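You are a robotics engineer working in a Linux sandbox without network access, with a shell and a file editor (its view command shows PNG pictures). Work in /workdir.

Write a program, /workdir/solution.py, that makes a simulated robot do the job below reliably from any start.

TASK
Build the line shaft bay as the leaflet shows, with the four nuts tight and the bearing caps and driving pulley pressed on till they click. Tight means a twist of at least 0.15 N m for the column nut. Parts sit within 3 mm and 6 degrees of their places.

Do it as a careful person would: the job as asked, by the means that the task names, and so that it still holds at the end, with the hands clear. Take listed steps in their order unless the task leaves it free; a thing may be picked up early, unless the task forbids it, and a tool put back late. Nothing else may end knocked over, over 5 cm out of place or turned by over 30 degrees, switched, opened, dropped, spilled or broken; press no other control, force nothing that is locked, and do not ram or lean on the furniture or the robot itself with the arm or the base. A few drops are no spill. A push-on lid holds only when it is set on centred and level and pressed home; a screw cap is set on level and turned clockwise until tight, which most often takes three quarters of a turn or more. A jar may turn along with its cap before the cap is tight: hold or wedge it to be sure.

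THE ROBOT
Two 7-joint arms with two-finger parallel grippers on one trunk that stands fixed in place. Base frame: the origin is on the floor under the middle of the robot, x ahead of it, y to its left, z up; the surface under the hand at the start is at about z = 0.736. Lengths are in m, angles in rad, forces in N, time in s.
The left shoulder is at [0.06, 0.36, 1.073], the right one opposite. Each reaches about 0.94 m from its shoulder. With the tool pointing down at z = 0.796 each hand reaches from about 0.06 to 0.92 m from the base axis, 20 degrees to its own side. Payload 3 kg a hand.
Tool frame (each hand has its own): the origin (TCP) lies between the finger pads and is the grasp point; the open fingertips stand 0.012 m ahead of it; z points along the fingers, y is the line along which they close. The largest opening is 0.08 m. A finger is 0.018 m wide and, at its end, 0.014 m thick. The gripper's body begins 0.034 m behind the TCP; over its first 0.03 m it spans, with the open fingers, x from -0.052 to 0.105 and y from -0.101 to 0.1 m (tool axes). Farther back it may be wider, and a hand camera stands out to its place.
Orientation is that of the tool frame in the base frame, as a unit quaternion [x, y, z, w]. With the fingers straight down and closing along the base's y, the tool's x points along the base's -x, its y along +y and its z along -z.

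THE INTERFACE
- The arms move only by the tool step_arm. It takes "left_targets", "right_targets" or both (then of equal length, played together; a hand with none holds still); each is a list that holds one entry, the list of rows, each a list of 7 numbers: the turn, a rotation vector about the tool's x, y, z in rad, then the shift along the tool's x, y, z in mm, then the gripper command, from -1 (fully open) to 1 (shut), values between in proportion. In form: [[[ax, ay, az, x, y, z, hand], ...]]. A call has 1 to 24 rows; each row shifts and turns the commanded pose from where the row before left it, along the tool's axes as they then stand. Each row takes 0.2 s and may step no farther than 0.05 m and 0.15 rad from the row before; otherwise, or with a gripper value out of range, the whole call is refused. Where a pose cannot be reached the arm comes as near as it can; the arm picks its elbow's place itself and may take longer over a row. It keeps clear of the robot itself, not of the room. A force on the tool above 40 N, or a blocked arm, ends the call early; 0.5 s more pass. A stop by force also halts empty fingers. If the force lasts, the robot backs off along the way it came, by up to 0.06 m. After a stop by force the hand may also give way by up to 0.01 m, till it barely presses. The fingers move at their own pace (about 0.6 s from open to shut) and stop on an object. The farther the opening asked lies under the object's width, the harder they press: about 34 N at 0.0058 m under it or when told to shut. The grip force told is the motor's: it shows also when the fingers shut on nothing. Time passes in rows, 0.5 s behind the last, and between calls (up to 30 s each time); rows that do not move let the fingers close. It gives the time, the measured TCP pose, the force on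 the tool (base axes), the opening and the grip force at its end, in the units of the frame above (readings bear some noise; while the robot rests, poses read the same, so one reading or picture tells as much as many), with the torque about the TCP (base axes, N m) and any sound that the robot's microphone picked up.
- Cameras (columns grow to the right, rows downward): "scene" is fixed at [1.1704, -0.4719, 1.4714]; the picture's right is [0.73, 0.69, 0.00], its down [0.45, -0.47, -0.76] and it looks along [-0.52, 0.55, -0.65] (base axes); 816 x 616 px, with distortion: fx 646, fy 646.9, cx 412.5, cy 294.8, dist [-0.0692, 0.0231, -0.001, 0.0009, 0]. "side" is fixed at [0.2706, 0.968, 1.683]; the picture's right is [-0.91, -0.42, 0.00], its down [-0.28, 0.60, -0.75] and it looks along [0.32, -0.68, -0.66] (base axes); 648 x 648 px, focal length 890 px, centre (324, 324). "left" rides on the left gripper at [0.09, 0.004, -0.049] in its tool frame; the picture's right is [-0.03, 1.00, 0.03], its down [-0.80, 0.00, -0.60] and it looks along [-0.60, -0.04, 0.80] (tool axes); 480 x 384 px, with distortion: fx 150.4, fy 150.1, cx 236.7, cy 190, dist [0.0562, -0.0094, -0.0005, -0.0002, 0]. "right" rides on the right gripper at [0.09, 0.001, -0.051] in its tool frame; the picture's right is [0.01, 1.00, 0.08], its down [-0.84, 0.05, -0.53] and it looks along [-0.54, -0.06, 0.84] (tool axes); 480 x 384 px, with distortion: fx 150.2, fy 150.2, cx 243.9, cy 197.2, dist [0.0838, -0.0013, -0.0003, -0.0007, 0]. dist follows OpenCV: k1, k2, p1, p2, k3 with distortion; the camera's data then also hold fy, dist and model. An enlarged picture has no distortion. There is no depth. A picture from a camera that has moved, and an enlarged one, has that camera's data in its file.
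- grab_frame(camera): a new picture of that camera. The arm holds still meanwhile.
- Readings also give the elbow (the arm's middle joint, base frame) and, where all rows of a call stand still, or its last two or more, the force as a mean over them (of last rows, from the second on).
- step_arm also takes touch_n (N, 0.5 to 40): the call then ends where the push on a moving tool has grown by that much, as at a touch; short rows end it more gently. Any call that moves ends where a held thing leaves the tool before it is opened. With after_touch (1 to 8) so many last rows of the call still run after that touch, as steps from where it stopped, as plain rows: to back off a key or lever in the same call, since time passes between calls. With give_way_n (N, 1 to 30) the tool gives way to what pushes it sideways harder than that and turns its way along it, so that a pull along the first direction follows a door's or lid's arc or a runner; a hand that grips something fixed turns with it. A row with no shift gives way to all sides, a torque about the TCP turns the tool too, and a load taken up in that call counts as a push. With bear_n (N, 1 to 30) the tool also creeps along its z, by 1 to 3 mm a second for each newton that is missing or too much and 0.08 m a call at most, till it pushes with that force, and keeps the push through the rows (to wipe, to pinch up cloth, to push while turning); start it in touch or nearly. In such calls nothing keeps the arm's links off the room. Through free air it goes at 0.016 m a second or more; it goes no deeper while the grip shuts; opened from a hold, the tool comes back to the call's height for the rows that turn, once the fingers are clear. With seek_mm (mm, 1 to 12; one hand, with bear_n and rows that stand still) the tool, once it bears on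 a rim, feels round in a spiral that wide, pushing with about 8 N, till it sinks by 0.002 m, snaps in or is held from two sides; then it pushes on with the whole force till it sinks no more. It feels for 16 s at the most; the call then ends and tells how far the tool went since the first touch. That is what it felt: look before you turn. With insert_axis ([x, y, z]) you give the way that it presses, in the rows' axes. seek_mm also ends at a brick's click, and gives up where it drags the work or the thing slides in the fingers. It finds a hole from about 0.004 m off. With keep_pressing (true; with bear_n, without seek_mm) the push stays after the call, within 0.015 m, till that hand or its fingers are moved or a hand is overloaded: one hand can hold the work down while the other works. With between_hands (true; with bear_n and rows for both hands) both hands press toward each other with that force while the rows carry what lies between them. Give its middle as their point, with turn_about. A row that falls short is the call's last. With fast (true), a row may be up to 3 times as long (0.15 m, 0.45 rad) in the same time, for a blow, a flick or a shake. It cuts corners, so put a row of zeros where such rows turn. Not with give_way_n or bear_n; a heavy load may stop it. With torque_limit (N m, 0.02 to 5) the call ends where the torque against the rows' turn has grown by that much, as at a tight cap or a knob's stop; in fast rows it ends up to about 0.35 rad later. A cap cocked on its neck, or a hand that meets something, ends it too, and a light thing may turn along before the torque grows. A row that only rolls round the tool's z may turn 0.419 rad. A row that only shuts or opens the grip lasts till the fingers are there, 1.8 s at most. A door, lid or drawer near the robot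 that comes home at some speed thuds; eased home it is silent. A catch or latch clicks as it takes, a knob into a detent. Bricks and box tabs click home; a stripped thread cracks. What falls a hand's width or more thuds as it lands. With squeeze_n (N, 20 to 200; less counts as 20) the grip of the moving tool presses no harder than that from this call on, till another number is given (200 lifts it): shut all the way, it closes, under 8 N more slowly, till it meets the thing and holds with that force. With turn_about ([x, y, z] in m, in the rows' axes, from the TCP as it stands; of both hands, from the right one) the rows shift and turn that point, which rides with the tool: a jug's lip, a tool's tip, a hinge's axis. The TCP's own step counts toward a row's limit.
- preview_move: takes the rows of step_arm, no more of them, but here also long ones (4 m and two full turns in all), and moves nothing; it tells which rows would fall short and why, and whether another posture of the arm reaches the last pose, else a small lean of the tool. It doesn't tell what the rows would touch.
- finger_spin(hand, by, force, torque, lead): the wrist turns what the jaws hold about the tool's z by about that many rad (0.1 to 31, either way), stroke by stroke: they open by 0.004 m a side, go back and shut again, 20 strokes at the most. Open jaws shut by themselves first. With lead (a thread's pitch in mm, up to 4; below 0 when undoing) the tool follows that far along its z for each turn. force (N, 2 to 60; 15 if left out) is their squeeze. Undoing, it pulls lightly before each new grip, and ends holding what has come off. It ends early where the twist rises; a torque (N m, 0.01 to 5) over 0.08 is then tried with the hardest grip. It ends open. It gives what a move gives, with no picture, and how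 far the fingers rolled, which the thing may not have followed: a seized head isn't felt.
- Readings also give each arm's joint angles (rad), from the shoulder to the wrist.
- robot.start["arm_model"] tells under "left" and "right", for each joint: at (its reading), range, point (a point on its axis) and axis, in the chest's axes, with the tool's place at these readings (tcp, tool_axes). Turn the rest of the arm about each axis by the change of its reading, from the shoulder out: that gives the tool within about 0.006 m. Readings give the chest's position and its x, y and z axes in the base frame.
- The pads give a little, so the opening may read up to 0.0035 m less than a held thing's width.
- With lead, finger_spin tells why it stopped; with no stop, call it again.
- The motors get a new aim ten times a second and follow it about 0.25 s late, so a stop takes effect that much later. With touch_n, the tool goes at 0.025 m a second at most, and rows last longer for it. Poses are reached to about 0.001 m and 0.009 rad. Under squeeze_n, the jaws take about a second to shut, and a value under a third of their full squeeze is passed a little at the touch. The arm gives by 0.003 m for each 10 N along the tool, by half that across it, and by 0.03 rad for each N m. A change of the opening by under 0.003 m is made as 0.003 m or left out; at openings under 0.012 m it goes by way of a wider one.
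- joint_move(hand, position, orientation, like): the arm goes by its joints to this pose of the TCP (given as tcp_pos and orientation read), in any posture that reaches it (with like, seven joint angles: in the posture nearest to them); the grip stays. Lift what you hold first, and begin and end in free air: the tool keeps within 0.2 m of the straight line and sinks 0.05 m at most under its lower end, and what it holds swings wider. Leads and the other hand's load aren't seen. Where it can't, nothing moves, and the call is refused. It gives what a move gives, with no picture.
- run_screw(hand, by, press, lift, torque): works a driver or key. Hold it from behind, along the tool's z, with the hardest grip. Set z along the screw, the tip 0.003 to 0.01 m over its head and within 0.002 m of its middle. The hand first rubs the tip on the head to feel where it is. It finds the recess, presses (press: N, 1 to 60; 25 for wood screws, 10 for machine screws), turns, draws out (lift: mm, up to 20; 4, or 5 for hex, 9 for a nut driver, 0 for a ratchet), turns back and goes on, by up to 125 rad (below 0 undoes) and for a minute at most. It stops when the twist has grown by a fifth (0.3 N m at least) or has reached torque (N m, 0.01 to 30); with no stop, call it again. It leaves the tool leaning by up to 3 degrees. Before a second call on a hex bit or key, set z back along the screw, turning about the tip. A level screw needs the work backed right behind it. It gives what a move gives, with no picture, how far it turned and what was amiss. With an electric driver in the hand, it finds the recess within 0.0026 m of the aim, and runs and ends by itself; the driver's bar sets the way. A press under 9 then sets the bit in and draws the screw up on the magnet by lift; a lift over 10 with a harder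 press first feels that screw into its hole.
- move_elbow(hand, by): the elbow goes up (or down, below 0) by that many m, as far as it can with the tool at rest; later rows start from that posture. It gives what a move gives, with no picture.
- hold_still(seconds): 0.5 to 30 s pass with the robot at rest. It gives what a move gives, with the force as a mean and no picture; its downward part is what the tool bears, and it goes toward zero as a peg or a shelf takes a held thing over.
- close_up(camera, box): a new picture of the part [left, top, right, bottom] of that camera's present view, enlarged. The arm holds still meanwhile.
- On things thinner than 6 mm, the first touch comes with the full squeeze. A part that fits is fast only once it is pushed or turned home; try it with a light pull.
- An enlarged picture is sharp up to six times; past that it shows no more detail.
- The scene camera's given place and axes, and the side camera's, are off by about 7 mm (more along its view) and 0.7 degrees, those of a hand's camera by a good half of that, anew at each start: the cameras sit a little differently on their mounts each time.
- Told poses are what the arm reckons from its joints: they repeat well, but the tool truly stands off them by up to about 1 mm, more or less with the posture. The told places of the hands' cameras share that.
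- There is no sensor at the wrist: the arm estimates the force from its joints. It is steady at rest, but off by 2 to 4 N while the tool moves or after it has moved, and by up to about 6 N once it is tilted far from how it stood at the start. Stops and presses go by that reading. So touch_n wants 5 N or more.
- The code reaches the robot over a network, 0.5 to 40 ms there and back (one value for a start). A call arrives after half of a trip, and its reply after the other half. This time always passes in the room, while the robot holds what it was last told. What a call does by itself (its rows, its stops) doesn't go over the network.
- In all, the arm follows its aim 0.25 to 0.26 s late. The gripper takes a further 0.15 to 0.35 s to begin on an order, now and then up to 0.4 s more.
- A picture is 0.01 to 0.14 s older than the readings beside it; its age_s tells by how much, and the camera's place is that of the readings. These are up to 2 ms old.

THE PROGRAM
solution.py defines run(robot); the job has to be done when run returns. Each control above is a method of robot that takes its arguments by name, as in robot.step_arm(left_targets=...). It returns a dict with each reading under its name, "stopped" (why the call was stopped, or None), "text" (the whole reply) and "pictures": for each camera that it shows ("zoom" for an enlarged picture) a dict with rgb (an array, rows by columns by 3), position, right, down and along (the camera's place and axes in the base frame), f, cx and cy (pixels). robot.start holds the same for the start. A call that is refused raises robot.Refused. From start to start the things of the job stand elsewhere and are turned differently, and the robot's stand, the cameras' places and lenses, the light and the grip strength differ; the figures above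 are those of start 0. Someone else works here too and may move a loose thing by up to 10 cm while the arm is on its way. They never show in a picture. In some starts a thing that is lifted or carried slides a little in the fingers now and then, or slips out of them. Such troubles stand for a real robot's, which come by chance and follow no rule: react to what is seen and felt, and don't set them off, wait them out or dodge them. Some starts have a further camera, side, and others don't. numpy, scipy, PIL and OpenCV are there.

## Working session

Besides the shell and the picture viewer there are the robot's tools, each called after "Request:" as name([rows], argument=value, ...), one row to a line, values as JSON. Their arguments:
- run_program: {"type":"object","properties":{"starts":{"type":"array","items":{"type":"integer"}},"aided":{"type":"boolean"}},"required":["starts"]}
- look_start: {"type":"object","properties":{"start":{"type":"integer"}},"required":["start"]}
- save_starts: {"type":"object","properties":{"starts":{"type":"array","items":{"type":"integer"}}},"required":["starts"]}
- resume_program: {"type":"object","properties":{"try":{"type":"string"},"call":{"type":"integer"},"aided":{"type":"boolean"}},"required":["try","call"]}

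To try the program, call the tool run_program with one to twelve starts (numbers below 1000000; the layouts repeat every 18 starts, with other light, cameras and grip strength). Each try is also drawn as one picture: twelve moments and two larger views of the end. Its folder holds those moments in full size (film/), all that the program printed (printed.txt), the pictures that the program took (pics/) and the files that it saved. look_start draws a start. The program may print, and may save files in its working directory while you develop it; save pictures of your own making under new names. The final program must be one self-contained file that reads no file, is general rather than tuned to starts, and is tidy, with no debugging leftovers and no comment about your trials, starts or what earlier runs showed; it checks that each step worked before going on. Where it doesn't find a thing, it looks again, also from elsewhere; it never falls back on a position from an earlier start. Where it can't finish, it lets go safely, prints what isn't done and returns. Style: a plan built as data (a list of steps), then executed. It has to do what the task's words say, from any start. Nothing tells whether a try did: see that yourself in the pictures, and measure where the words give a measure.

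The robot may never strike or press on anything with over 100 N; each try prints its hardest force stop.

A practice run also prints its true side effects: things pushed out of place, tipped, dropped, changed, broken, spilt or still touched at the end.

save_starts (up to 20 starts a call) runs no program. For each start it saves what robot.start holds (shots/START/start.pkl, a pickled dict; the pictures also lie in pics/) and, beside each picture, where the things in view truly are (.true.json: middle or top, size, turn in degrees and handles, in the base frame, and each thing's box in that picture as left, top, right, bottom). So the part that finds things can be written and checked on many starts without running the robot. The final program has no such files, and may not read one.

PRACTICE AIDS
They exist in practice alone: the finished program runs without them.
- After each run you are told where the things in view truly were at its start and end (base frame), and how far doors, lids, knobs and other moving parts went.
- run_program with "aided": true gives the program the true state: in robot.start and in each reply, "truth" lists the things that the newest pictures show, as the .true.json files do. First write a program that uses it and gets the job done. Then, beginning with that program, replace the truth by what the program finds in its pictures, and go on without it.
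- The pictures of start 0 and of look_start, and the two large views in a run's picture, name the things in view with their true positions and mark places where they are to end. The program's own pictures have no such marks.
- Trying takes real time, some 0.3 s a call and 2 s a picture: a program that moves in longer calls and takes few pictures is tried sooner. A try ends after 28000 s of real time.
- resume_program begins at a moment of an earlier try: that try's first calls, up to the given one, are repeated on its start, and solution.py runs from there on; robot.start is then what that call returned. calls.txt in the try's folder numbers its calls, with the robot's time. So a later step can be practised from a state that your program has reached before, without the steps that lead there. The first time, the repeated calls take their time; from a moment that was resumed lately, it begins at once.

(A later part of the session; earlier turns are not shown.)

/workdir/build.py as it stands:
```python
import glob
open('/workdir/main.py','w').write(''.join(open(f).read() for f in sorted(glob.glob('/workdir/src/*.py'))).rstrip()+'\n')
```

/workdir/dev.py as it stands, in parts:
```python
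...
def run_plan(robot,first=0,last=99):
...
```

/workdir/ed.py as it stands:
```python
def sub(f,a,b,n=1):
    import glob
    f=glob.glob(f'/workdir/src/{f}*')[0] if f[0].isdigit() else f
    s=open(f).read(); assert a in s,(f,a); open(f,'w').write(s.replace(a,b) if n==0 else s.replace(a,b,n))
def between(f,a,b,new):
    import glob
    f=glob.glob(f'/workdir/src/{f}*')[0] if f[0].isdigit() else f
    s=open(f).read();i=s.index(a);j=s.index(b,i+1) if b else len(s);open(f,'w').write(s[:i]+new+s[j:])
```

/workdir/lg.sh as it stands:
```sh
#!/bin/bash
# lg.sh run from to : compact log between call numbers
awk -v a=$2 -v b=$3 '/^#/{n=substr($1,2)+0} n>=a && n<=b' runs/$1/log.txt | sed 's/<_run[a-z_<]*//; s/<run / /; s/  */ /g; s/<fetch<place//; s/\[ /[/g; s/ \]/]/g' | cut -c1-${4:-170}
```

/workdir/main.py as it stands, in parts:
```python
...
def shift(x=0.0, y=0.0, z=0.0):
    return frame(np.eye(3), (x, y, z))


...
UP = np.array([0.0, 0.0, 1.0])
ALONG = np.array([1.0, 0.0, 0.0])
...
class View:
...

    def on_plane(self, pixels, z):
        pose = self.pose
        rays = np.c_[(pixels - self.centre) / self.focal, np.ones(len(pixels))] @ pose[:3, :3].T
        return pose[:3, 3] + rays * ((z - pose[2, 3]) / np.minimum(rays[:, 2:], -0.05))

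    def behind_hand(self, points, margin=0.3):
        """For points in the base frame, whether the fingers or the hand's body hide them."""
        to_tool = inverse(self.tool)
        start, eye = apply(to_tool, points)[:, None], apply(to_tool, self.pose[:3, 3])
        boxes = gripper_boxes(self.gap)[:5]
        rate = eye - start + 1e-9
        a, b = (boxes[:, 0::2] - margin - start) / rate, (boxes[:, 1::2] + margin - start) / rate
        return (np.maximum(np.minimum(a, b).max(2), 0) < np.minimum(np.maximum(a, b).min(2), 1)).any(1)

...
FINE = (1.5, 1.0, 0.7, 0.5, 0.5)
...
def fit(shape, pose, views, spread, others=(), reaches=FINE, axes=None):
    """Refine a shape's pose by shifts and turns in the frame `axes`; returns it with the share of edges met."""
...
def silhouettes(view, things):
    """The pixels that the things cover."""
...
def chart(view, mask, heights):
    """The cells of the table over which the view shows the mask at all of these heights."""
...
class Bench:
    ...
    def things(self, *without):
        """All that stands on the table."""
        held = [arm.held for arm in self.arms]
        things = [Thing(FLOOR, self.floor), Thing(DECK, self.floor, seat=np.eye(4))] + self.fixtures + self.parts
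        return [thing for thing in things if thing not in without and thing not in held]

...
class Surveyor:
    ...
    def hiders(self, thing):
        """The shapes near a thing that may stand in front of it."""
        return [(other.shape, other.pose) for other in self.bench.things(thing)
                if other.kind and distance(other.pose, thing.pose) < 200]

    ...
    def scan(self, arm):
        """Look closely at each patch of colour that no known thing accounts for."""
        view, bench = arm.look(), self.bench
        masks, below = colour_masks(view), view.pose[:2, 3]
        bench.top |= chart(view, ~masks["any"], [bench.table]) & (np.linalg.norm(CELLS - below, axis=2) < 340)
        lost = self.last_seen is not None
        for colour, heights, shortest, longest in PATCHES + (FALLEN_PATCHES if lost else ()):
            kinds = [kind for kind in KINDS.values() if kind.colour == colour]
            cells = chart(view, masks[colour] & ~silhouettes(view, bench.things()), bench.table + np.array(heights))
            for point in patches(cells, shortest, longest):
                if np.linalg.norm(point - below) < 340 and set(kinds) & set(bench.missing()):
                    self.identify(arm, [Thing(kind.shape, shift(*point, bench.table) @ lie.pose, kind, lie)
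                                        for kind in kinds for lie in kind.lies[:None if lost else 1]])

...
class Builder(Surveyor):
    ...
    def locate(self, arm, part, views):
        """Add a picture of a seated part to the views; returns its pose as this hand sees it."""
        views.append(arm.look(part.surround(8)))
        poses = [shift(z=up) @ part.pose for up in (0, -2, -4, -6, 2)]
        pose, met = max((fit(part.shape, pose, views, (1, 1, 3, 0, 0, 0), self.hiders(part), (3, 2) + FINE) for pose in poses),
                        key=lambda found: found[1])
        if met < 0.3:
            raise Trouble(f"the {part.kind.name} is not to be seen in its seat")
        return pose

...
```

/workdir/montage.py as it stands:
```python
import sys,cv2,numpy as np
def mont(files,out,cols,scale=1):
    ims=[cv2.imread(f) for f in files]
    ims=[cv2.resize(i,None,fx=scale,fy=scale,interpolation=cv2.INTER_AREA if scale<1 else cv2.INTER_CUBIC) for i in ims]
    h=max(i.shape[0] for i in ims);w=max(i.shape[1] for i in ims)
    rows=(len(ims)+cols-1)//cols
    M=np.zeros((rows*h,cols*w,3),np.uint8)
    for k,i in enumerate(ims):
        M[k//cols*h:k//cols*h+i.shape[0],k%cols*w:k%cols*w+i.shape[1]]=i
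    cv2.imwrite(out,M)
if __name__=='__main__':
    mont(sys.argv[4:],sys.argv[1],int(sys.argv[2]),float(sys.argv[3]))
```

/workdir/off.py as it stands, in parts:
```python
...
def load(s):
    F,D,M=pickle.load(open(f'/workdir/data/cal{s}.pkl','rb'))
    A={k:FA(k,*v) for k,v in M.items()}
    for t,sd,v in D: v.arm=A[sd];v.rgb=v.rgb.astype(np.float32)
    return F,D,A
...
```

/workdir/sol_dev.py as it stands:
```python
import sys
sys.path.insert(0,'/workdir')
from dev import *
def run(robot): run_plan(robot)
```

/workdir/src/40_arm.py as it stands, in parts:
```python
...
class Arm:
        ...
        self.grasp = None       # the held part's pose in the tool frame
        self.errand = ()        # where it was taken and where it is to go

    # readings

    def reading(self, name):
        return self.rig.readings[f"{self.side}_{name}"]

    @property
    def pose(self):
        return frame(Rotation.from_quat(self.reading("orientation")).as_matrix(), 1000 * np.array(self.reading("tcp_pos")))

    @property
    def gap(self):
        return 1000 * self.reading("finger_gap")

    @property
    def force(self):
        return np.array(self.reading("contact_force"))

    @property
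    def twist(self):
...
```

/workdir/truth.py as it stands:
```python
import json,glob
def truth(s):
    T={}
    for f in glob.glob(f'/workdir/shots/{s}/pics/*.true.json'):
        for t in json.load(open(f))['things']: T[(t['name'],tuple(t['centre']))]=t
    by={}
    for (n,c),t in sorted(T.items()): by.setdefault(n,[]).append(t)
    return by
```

View /workdir/runs/027_start5/film.png

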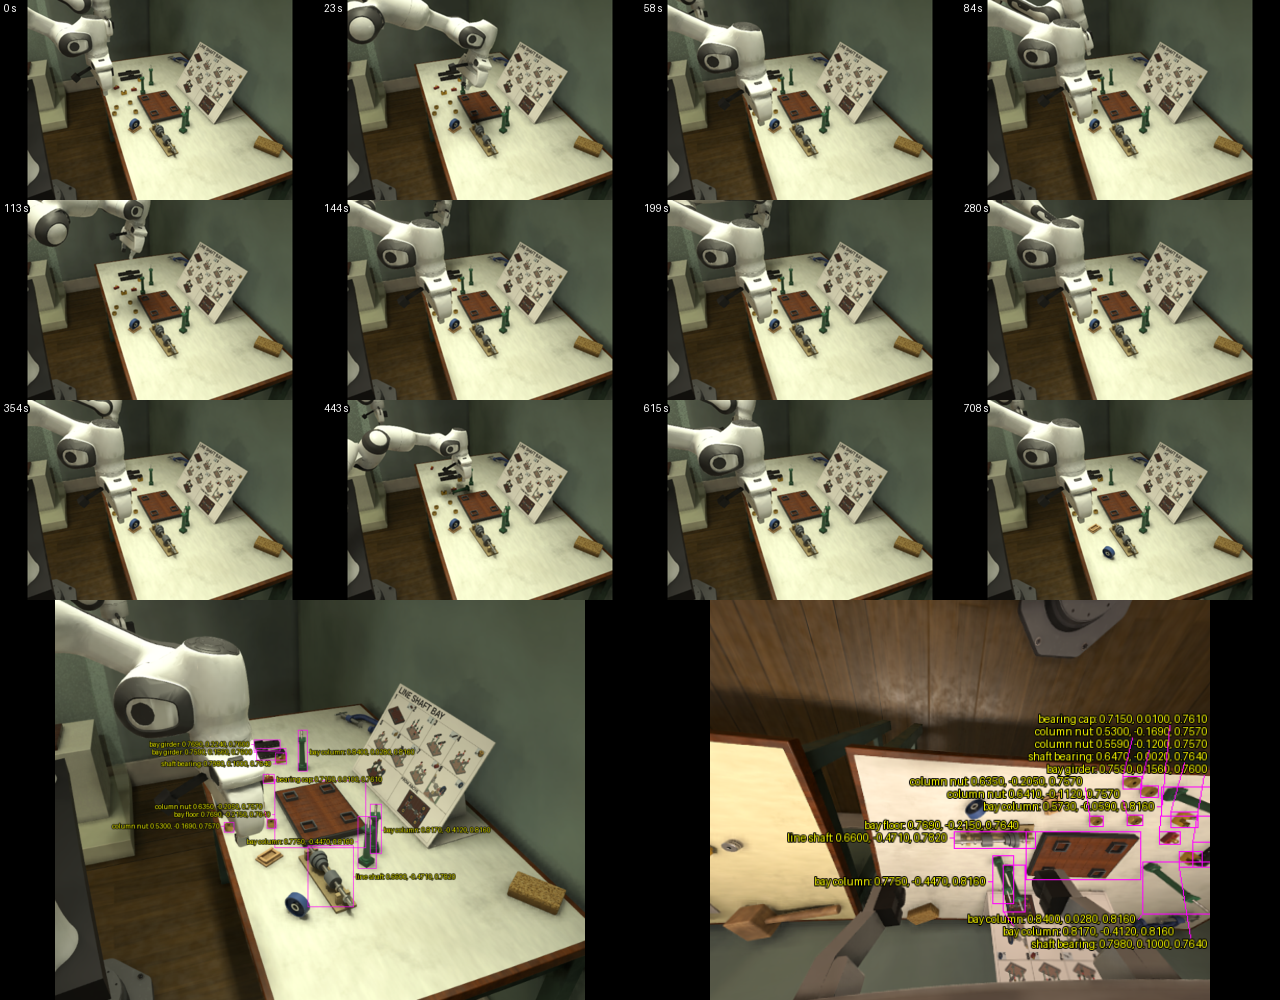

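```bash
cd /workdir && cp solution.py sol_topple.py && python3 - <<'E'
from ed import *
sub('70','''        poses = [shift(z=up) @ part.pose for up in (0, -2, -4, -6, 2)]
        pose, met = max((fit(part.shape, pose, views, (1, 1, 3, 0, 0, 0), self.hiders(part), (3, 2) + FINE) for pose in poses),
''','''        poses = [part.pose @ shift(*out * part.kind.axis) for out in (0, -2, -4, -6, 2, 4)]
        pose, met = max((fit(part.shape, pose, views, (1, 1, 2, 0, 0, 0), self.hiders(part), (3, 2) + FINE) for pose in poses),
''')
sub('50','''    @property
    def symmetries(self):''','''    @property
    def axis(self):
        return ALONG if self.rolls else UP

    @property
    def symmetries(self):''')
between('30','    def on_plane','    def behind_hand','')
E
python3 build.py; cat > solution.py <<'E'
import sys
sys.path.insert(0,'/workdir')
from dev import *
def run(robot): run_plan(robot,17)
E
```

```text
(no output)
```

Request:
resume_program(try="022_start5", call=921)

```text
start 5: the program ran to its end; ended at 1444 s after 186 calls; force stops 0; side effects: none; picture: runs/028_start5/film.png
truly, at the start (base frame, m): bay floor middle [0.769, -0.215, 0.764], turned -97.0 degrees; bay column middle [0.75, -0.044, 0.816], turned -109.0 degrees; bay column middle [0.84, 0.028, 0.816], turned -116.0 degrees; bay column middle [0.817, -0.412, 0.816], turned -117.0 degrees; bay column middle [0.775, -0.447, 0.816], turned -74.0 degrees; bay girder middle [0.759, 0.156, 0.76], turned -99.0 degrees; shaft bearing middle [0.647, -0.002, 0.764], turned -93.0 degrees; bay girder middle [0.769, 0.224, 0.76], turned -99.0 degrees; shaft bearing middle [0.798, 0.1, 0.764], turned -89.0 degrees; line shaft middle [0.66, -0.471, 0.782], turned 177.0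 degrees; column nut middle [0.559, -0.12, 0.757], turned -131.0 degrees; column nut middle [0.641, -0.112, 0.757], turned -116.0 degrees; column nut middle [0.635, -0.205, 0.757], turned -150.0 degrees; column nut middle [0.53, -0.169, 0.757], turned -80.0 degrees; bearing cap middle [0.629, 0.082, 0.761], turned -77.0 degrees; bearing cap middle [0.715, 0.01, 0.761], turned -103.0 degrees
truly, at the end (base frame, m): bay floor middle [0.769, -0.215, 0.764], turned -97.0 degrees; bay column middle [0.815, -0.296, 0.836], turned 172.0 degrees; bay column middle [0.706, -0.282, 0.836], turned 171.0 degrees; bay column middle [0.724, -0.134, 0.836], turned -8.0 degrees; bay column middle [0.833, -0.147, 0.836], turned -98.0 degrees; bay girder middle [0.779, -0.14, 0.885], turned 84.0 degrees; shaft bearing middle [0.78, -0.14, 0.905], turned -97.0 degrees; bay girder middle [0.761, -0.29, 0.885], turned 84.0 degrees; shaft bearing middle [0.761, -0.29, 0.905], turned 83.0 degrees; line shaft middle [0.769, -0.228, 0.907], turned 173.0 degrees; column nut middle [0.833, -0.147, 0.898], turned -154.0 degrees; column nut middle [0.706, -0.282, 0.898], turned -129.0 degrees; column nut middle [0.724, -0.134, 0.898], turned -116.0 degrees; column nut middle [0.815, -0.296, 0.898], turned -120.0 degrees; bearing cap middle [0.761, -0.29, 0.924], turned -97.0 degrees; bearing cap middle [0.78, -0.14, 0.924], turned -97.0 degrees
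calls 1107 real 267
```

```bash
cd /workdir && ./lg.sh 028_start5 921 1107 200 | grep -v " hold " | grep -v " go<" | grep -v "close_in" | awk 'NR<=400' | grep -v "fit.* sight_held" | cut -c1-190 | grep -E "squeeze|TAKE|locate|snap|!!|press_on|take_off" | awk '{k=$5; if(k==last && k ~ /squeeze/){buf=$0;n++} else {if(buf)print "  ..."n" "buf; buf="";n=0; print}; last=k}'
```

```text
#929 t1257 step l sight_end<touch_end<press_on p[711.4 -73.6 949.4] F[-0.4 0.4 -2.1] M0.11 g38.7/0 
#932 t1261 step l touch_end<press_on p[778.6 -106.3 914.1] F[-1.8 -0.2 -1.5] M0.11 g0.0/30 
#933 t1262 step l arrive<touch_end<press_on p[776.7 -113.6 912.7] F[-1.6 0.8 -2.4] M0.11 g0.0/30 
#934 t1262 step l arrive<touch_end<press_on p[777.5 -114. 913.8] F[-2.5 0.9 -2.7] M0.06 g0.0/30 
 TAKE pulley 0 right w52 cost9 [579. -321. 784.] yaw109 tilt0 roll-105 bend[21. 0.] slack280 -> [753. -347. 912.] yaw83 tilt0 roll-82 bend[53. 0.] slack113
#952 t1282 step r sight_end<slide_on<press_on p[681.6 -344. 946.9] F[-0.2 1. -0.8] M0.09 g50.7/38 
#956 t1285 step r slide_on<press_on p[753.5 -347.3 910.5] F[-3.5 2.2 0.] M0.08 g50.7/38 
#957 t1286 step r arrive<slide_on<press_on p[753.1 -343.6 910.] F[-1.9 0.6 -1.5] M0.04 g50.7/38 
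#958 t1288 step r slide_on<press_on {'touch_n': 7} p[756.2 -321.6 910.9] F[-1.8 -0.7 -2.3] M0.11 g50.7/38 
#959 t1289 step l squeeze<slide_on<press_on p[777.8 -113.6 913.5] F[-1.5 1. -0.7] M0.01 g0.0/29 R p[756.9 -321.6 910.7] F[-2.4 -2.6 -2.] g50.7
  ...10 #969 t1296 step l squeeze<slide_on<press_on p[777.5 -113.5 913.1] F[-1.1 0.4 -1.] M-0.02 g0.0/30 R p[756.2 -321.4 911.2] F[-1.5 -1.2 -2.5] g50.7
#970 t1297 step r release<slide_on<press_on p[756.7 -320.6 911.1] F[-1.6 -0.2 -1.] M0.12 g58.8/0 
#971 t1298 step r release<slide_on<press_on p[756.8 -321.1 956.2] F[-2.6 1.1 -1.4] M-0.08 g58.8/0 
 fit11 locate<touch_end<press_on PULLEY met 0.83 len 218 x [1.42 -0.32 -0.14 0. 0. 0.]
 fit12 locate<touch_end<press_on PULLEY met 0.82 len 218 x [1.19 -2.09 -0.22 0. 0. 0.]
 fit13 locate<touch_end<press_on PULLEY met 0.33 len 216 x [0.94 0.6 0.4 0. 0. 0.]
 fit14 locate<touch_end<press_on PULLEY met 0.49 len 218 x [1.35 0.38 -0.18 0. 0. 0.]
 fit15 locate<touch_end<press_on PULLEY met 0.84 len 218 x [1.64 1.45 -0.06 0. 0. 0.]
 fit16 locate<touch_end<press_on PULLEY met 0.82 len 218 x [1.86 3.09 0.04 0. 0. 0.]
#976 t1305 step r touch_end<press_on p[752.5 -353.6 912.3] F[-2.2 -0.4 -0.6] M-0.15 g11.4/0 
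#977 t1306 step r arrive<touch_end<press_on p[754. -345. 912.7] F[-2.6 -2.5 -1.1] M0.00 g11.4/0 
#978 t1306 step l squeeze<press_on p[777.8 -114.9 913.2] F[-1.3 0.9 -2.] M0.11 g0.0/29 R p[754.6 -344.6 912.8] F[-2.4 -3.2 -1.] g11.4
  ...26 #1004 t1325 step l squeeze<press_on p[778.2 -114.3 913.] F[-0.4 1.5 -2.7] M0.12 g0.0/30 R p[754.9 -344. 912.6] F[-1.2 -3.9 1.1] g11.4
#1005 t1325 step l press_on p[778.9 -109. 912.9] F[-2.5 -0.7 -2.3] M0.21 g0.0/30 R p[754.1 -348.8 912.] F[-1.6 1.3 0.2] g11.4
 TAKE pulley 0 right w52 cost7 [756. -322. 912.] yaw83 tilt0 roll-80 bend[53. 0.] slack109 -> [588. -388. 780.] yaw0 tilt0 roll-3 bend[22. 0.] slack271
#1011 t1336 step r take<take<take_off p[755.8 -322. 993.3] F[-2.7 -0.3 -0.1] M0.04 g74.1/0 
#1014 t1338 step r take<take<take_off p[757.2 -321.4 945.4] F[-1.4 0.4 0.5] M0.02 g74.1/0 
#1018 t1343 step r take<take<take_off p[757. -322.5 911.2] F[-1.1 0.4 -0.9] M0.06 g50.4/38 
#1019 t1344 step r take<take<take_off p[754.4 -347.1 911.5] F[-1.7 1.3 -0.5] M-0.05 g50.4/37 
#1027 t1352 step r set_down<relay<take_off p[588.1 -387.2 785.5] F[-0.7 0.9 -0.3] M0.13 g50.4/37 
#1028 t1353 step r set_down<relay<take_off {'touch_n': 6} p[587.3 -387.8 779.2] F[-0.9 2. 2.7] M0.10 g50.4/37 
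#1037 t1368 step l sight_end<touch_end<press_on p[710. -74.4 949.3] F[-1.1 0.4 -0.8] M0.06 g0.0/30 
#1040 t1371 step l touch_end<press_on p[779.4 -106.7 913.8] F[-0.1 -0.1 -0.8] M0.15 g0.0/29 
#1041 t1372 step l arrive<touch_end<press_on p[777.2 -114.5 913.2] F[-0.3 -0.3 -0.6] M0.08 g0.0/30 
 TAKE pulley 1 right w52 cost13 [588. -388. 780.] yaw180 tilt0 roll-183 bend[22. 0.] slack271 -> [753. -347. 912.] yaw83 tilt0 roll-82 bend[53. 0.] slack113
#1061 t1397 step r sight_end<slide_on<press_on p[682.1 -342.7 946.] F[-0.3 -0.1 -0.4] M0.03 g50.7/38 
#1065 t1400 step r slide_on<press_on p[753.2 -348.2 911.5] F[-1.8 0. -0.8] M0.05 g50.7/38 
#1066 t1400 step r arrive<slide_on<press_on p[754.4 -343.7 909.6] F[-1.4 -0.4 -0.8] M0.04 g50.7/37 
#1067 t1402 step r slide_on<press_on {'touch_n': 7} p[757. -322.6 910.2] F[-2.5 -4.1 0.4] M0.04 g50.7/38 
#1068 t1403 step l squeeze<slide_on<press_on p[777.8 -113.3 912.9] F[-1.6 2.9 -1.5] M0.12 g0.0/29 R p[756.8 -322.4 910.3] F[-2. -5.2 -1.] g50.7
  ...8 #1076 t1409 step l squeeze<slide_on<press_on p[777.3 -113.4 912.6] F[-2.3 0.4 -1.5] M0.13 g0.0/29 R p[756.5 -322.6 910.7] F[-1.8 -1.7 -1.2] g50.7
#1077 t1410 step r release<slide_on<press_on p[756.9 -322.3 910.9] F[-1.7 -0.7 0.] M-0.01 g58.5/0 
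#1078 t1411 step r release<slide_on<press_on p[756.8 -322.7 955.3] F[-1.1 0.2 -0.3] M-0.06 g58.5/0 
 fit33 locate<touch_end<press_on PULLEY met 0.82 len 218 x [1.04 -1.09 -0.42 0. 0. 0.]
 fit34 locate<touch_end<press_on PULLEY met 0.33 len 216 x [0.22 -0.09 0.57 0. 0. 0.]
 fit35 locate<touch_end<press_on PULLEY met 0.44 len 218 x [1.06 1.21 -0.38 0. 0. 0.]
 fit36 locate<touch_end<press_on PULLEY met 0.46 len 218 x [0.91 -0.18 -0.61 0. 0. 0.]
 fit37 locate<touch_end<press_on PULLEY met 0.84 len 218 x [1.26 0.69 -0.34 0. 0. 0.]
 fit38 locate<touch_end<press_on PULLEY met 0.83 len 218 x [1.47 2.41 -0.26 0. 0. 0.]
#1083 t1418 step r touch_end<press_on p[752.9 -354.5 911.7] F[-2.9 2.1 -1.] M-0.13 g12.3/0 
#1084 t1418 step r arrive<touch_end<press_on p[753.1 -346.1 911.4] F[-1.4 -0.3 -1.5] M-0.09 g12.3/0 
#1085 t1419 step l squeeze<press_on p[777.1 -113.8 912.9] F[-2.3 0.9 -0.5] M0.10 g0.0/29 R p[753.6 -345. 911.8] F[-2. -0.4 -1.3] g12.3
  ...14 #1099 t1429 step l squeeze<press_on p[777.2 -114.4 912.4] F[-1.4 1.2 -1.6] M0.15 g0.0/29 R p[753.7 -344.1 911.2] F[-1.2 -2.2 -1.1] g12.3
#1100 t1430 step l press_on p[776.9 -108.5 913.4] F[-1.2 -0.4 -1.1] M0.21 g0.0/30 R p[753. -350. 912.] F[-1.2 1.1 -1.6] g12.3
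```

View /workdir/runs/028_start5/film.png

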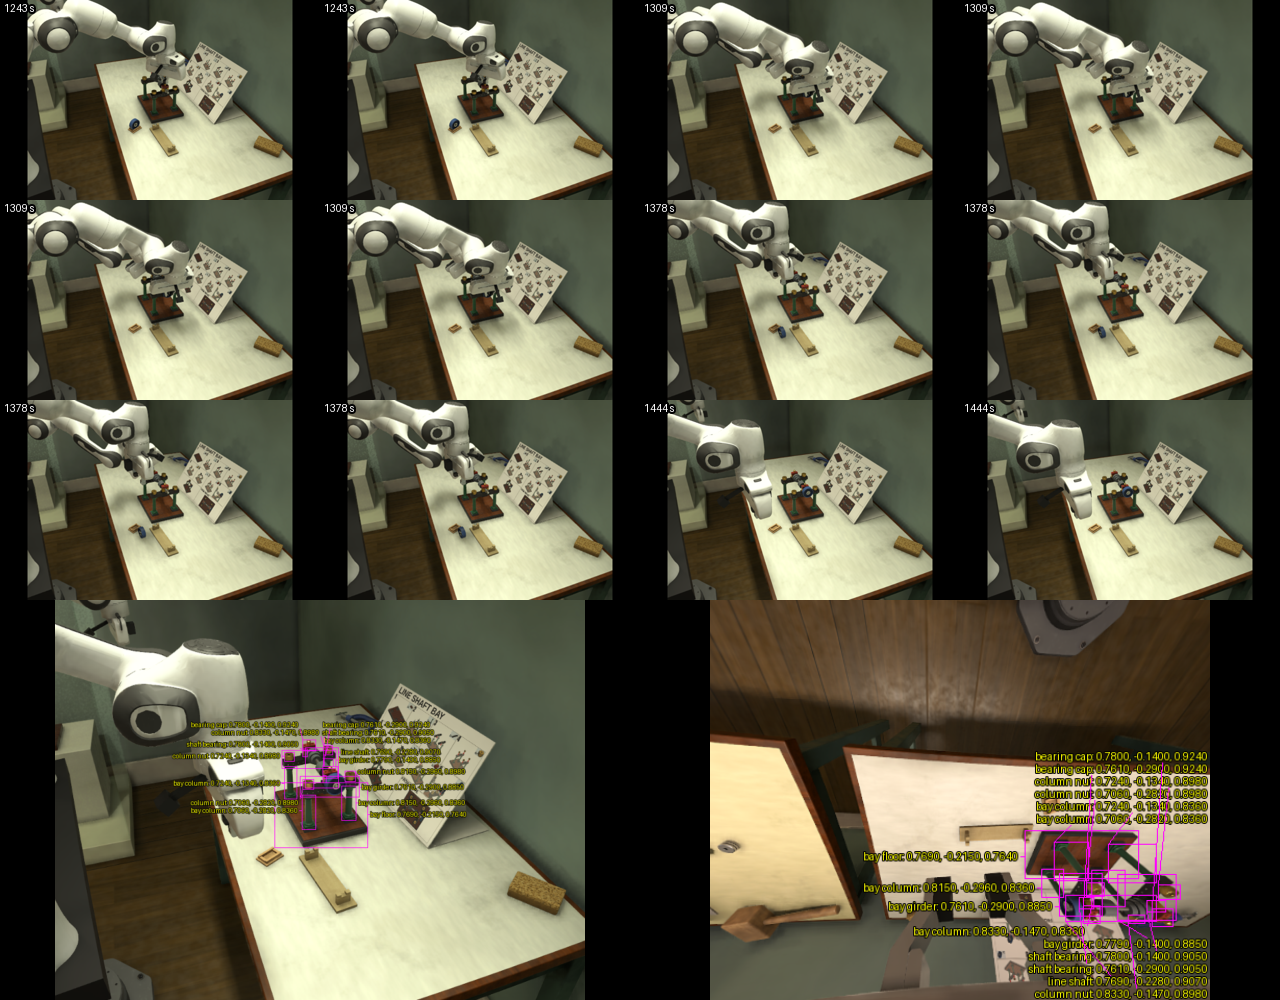

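```bash
cd /workdir && grep -n -i "snap\|click" runs/028_start5/log.txt | cut -c1-260; cat > solution.py <<'E'
import sys
sys.path.insert(0,'/workdir')
from dev import *
main.ATTEMPTS=1
def run(robot): run_plan(robot,0,1)
E
```

```text
197:#1097 t1428 step l squeeze<press_on<_run_module_as_main  p[ 778.9 -114.9  912.3] F[-2.7 17.2  0. ] M0.15 g0.0/30 heard: snap | R p[ 754.  -344.1  912.4] F[ -4.1 -16.3  -1.9] g12.3
```

Request:
run_program(starts=[15])

```text
start 15: the program ran to its end; ended at 441 s after 322 calls; force stops 0; side effects: none; picture: runs/029_start15/film.png
truly, at the start (base frame, m): bay floor middle [0.717, -0.124, 0.758], turned -109.0 degrees; bay column middle [0.812, 0.088, 0.81], turned -62.0 degrees; bay column middle [0.907, 0.127, 0.81], turned -136.0 degrees; bay column middle [0.819, -0.327, 0.81], turned -88.0 degrees; bay column middle [0.84, -0.404, 0.81], turned -113.0 degrees; bay girder middle [0.776, 0.18, 0.754], turned -82.0 degrees; shaft bearing middle [0.824, 0.008, 0.757], turned -109.0 degrees; bay girder middle [0.67, 0.295, 0.754], turned -145.0 degrees; shaft bearing middle [0.764, 0.058, 0.757], turned -81.0 degrees; line shaft middle [0.669, -0.456, 0.776], turned 151.0 degrees; column nut middle [0.557, -0.091, 0.751], turned -82.0 degrees; column nut middle [0.686, 0.075, 0.751], turned -117.0 degrees; column nut middle [0.582, -0.057, 0.751], turned -73.0 degrees; column nut middle [0.612, -0.282, 0.751], turned -118.0 degrees; bearing cap middle [0.612, -0.001, 0.755], turned -103.0 degrees; bearing cap middle [0.637, 0.044, 0.755], turned -76.0 degrees
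truly, at the end (base frame, m): bay floor middle [0.717, -0.124, 0.758], turned -109.0 degrees; bay column middle [0.812, 0.088, 0.81], turned -62.0 degrees; bay column middle [0.907, 0.127, 0.81], turned -136.0 degrees; bay column middle [0.819, -0.327, 0.81], turned -88.0 degrees; bay column middle [0.84, -0.404, 0.81], turned -113.0 degrees; bay girder middle [0.776, 0.18, 0.754], turned -82.0 degrees; shaft bearing middle [0.824, 0.008, 0.757], turned -109.0 degrees; bay girder middle [0.67, 0.295, 0.754], turned -145.0 degrees; shaft bearing middle [0.764, 0.058, 0.757], turned -81.0 degrees; line shaft middle [0.669, -0.456, 0.776], turned 151.0 degrees; column nut middle [0.557, -0.091, 0.751], turned -82.0 degrees; column nut middle [0.686, 0.075, 0.751], turned -117.0 degrees; column nut middle [0.582, -0.057, 0.751], turned -73.0 degrees; column nut middle [0.612, -0.282, 0.751], turned -118.0 degrees; bearing cap middle [0.612, -0.001, 0.755], turned -103.0 degrees; bearing cap middle [0.637, 0.044, 0.755], turned -76.0 degrees
320 finding the parts: a column is not to be seen
320 FAILED 0
calls 322 real 230
```

```bash
cd /workdir && grep -E " ID .*col" runs/029_start15/log.txt | cut -c1-100; grep -E "fit[0-9]+ identify.*COLUMN" runs/029_start15/log.txt | cut -c1-120 | head -30; ls runs/029_start15/pics | head -3;  ls runs/029_start15/pics | wc -l
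```

```text
   ID [907. 128.] col0:0.75 ADDED
   ID [812.  89.] col0:0.77 ADDED
   ID [ 817. -328.] col0:0.75 ADDED
   ID [486. -56.] col0:0.26 
   fit15 identify<identify<scan COLUMN met 0.75 len 390 x [ 0.22  0.36  0.03  0.    0.   -1.1 ]
   fit16 identify<identify<scan COLUMN met 0.75 len 390 x [ 0.22  0.36  0.03  0.    0.   -1.1 ]
   fit17 identify<identify<scan COLUMN met 0.74 len 390 x [0.23 0.35 0.02 0.   0.   6.16]
   fit18 identify<identify<scan COLUMN met 0.77 len 386 x [ 0.3  -0.65  0.12  0.    0.   -1.55]
   fit19 identify<identify<scan COLUMN met 0.77 len 386 x [ 0.31 -0.65  0.12  0.    0.    5.65]
   fit20 identify<identify<scan COLUMN met 0.77 len 387 x [ 1.71 -0.65  0.14  0.    0.   -8.79]
   fit43 identify<identify<scan COLUMN met 0.74 len 387 x [0.28 0.13 0.14 0.   0.   1.95]
   fit44 identify<identify<scan COLUMN met 0.74 len 387 x [ 0.28  0.13  0.14  0.    0.   -5.44]
   fit45 identify<identify<scan COLUMN met 0.75 len 386 x [0.28 0.12 0.14 0.   0.   9.33]
000_left.json
000_left.png
000_right.json
160
```

```bash
cd /workdir && python3 - <<'E'
import json,glob
for f in sorted(glob.glob('runs/029_start15/pics/*zoom*.json')):
    j=json.load(open(f))
    if j['f']<200 and j['position'][1]<-0.2: print(f,[round(v,3) for v in j['position']],round(j['f']))
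E
```

```text
runs/029_start15/pics/036_zoom.json [0.579, -0.335, 1.06] 189
runs/029_start15/pics/078_zoom.json [0.543, -0.249, 1.073] 189
runs/029_start15/pics/133_zoom.json [0.571, -0.435, 1.118] 189
runs/029_start15/pics/148_zoom.json [0.672, -0.285, 1.119] 189
runs/029_start15/pics/163_zoom.json [0.492, -0.285, 1.117] 189
runs/029_start15/pics/207_zoom.json [0.491, -0.544, 1.118] 189
runs/029_start15/pics/220_zoom.json [0.662, -0.504, 1.117] 189
runs/029_start15/pics/234_zoom.json [0.582, -0.284, 1.118] 189
runs/029_start15/pics/263_zoom.json [0.572, -0.435, 1.058] 189
runs/029_start15/pics/277_zoom.json [0.671, -0.285, 1.057] 189
runs/029_start15/pics/292_zoom.json [0.491, -0.284, 1.058] 189
runs/029_start15/pics/335_zoom.json [0.493, -0.544, 1.057] 189
runs/029_start15/pics/348_zoom.json [0.661, -0.504, 1.057] 189
runs/029_start15/pics/362_zoom.json [0.581, -0.284, 1.057] 189
```

```bash
cd /workdir && python3 montage.py v/a.png 2 1 runs/029_start15/pics/{133,148,220,234}_zoom.png; grep -E "LEAFLET" runs/029_start15/log.txt | cut -c1-120
```

```text
   fit12 find_leaflet<survey<_run_module_as_main LEAFLET met 0.67 len 617 x [-0.03  5.11  0.    0.    0.   -1.11]
   fit13 find_leaflet<survey<_run_module_as_main LEAFLET met 0.64 len 618 x [-5.86 -4.29  0.    0.    0.    2.46]
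   fit14 find_leaflet<survey<_run_module_as_main LEAFLET met 0.67 len 617 x [-0.01  1.17  0.    0.    0.    0.87]
```

View /workdir/v/a.png

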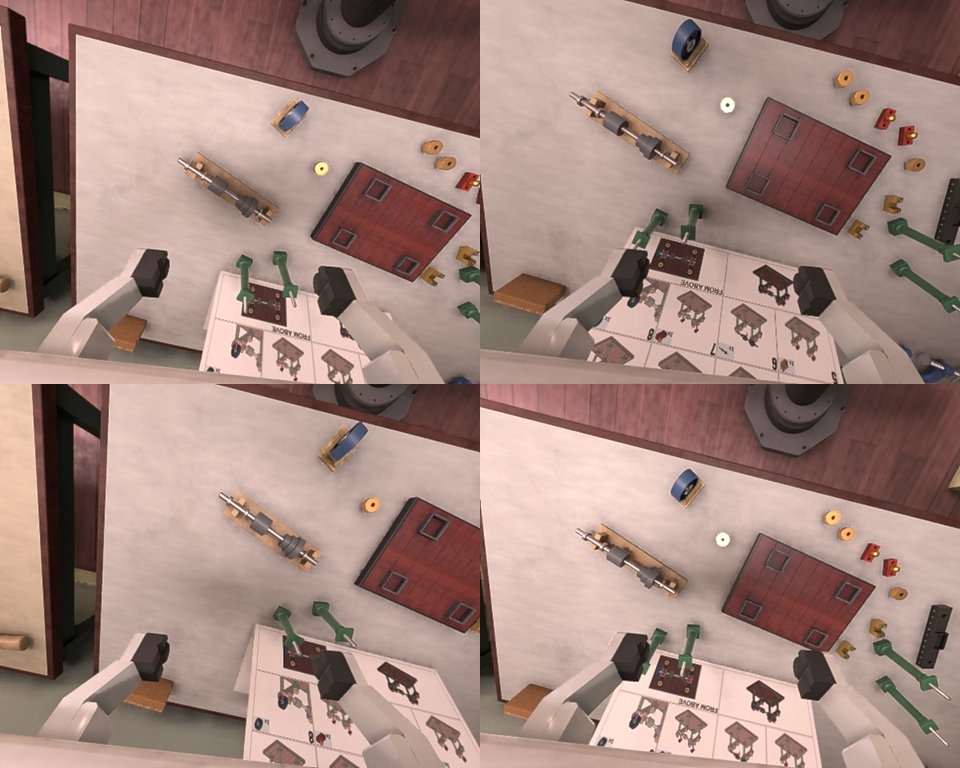

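```bash
cd /workdir && python3 - <<'E'
from ed import *
sub('60','''        lost = self.last_seen is not None
''','''        lost, unknown = self.last_seen is not None, ~silhouettes(view, bench.things())
''')
sub('60','''            cells = chart(view, masks[colour] & ~silhouettes(view, bench.things()), bench.table + np.array(heights))
''','''            cells = chart(view, masks[colour], bench.table + np.array(heights)) & chart(view, unknown, [bench.table + heights[0]])
''')
E
python3 build.py; cp sol_dev.py solution.py; du -sh runs; df -h . | tail -1
```

```text
1.1G	runs
/dev/vda        252G  3.0G   79G   4% /
```

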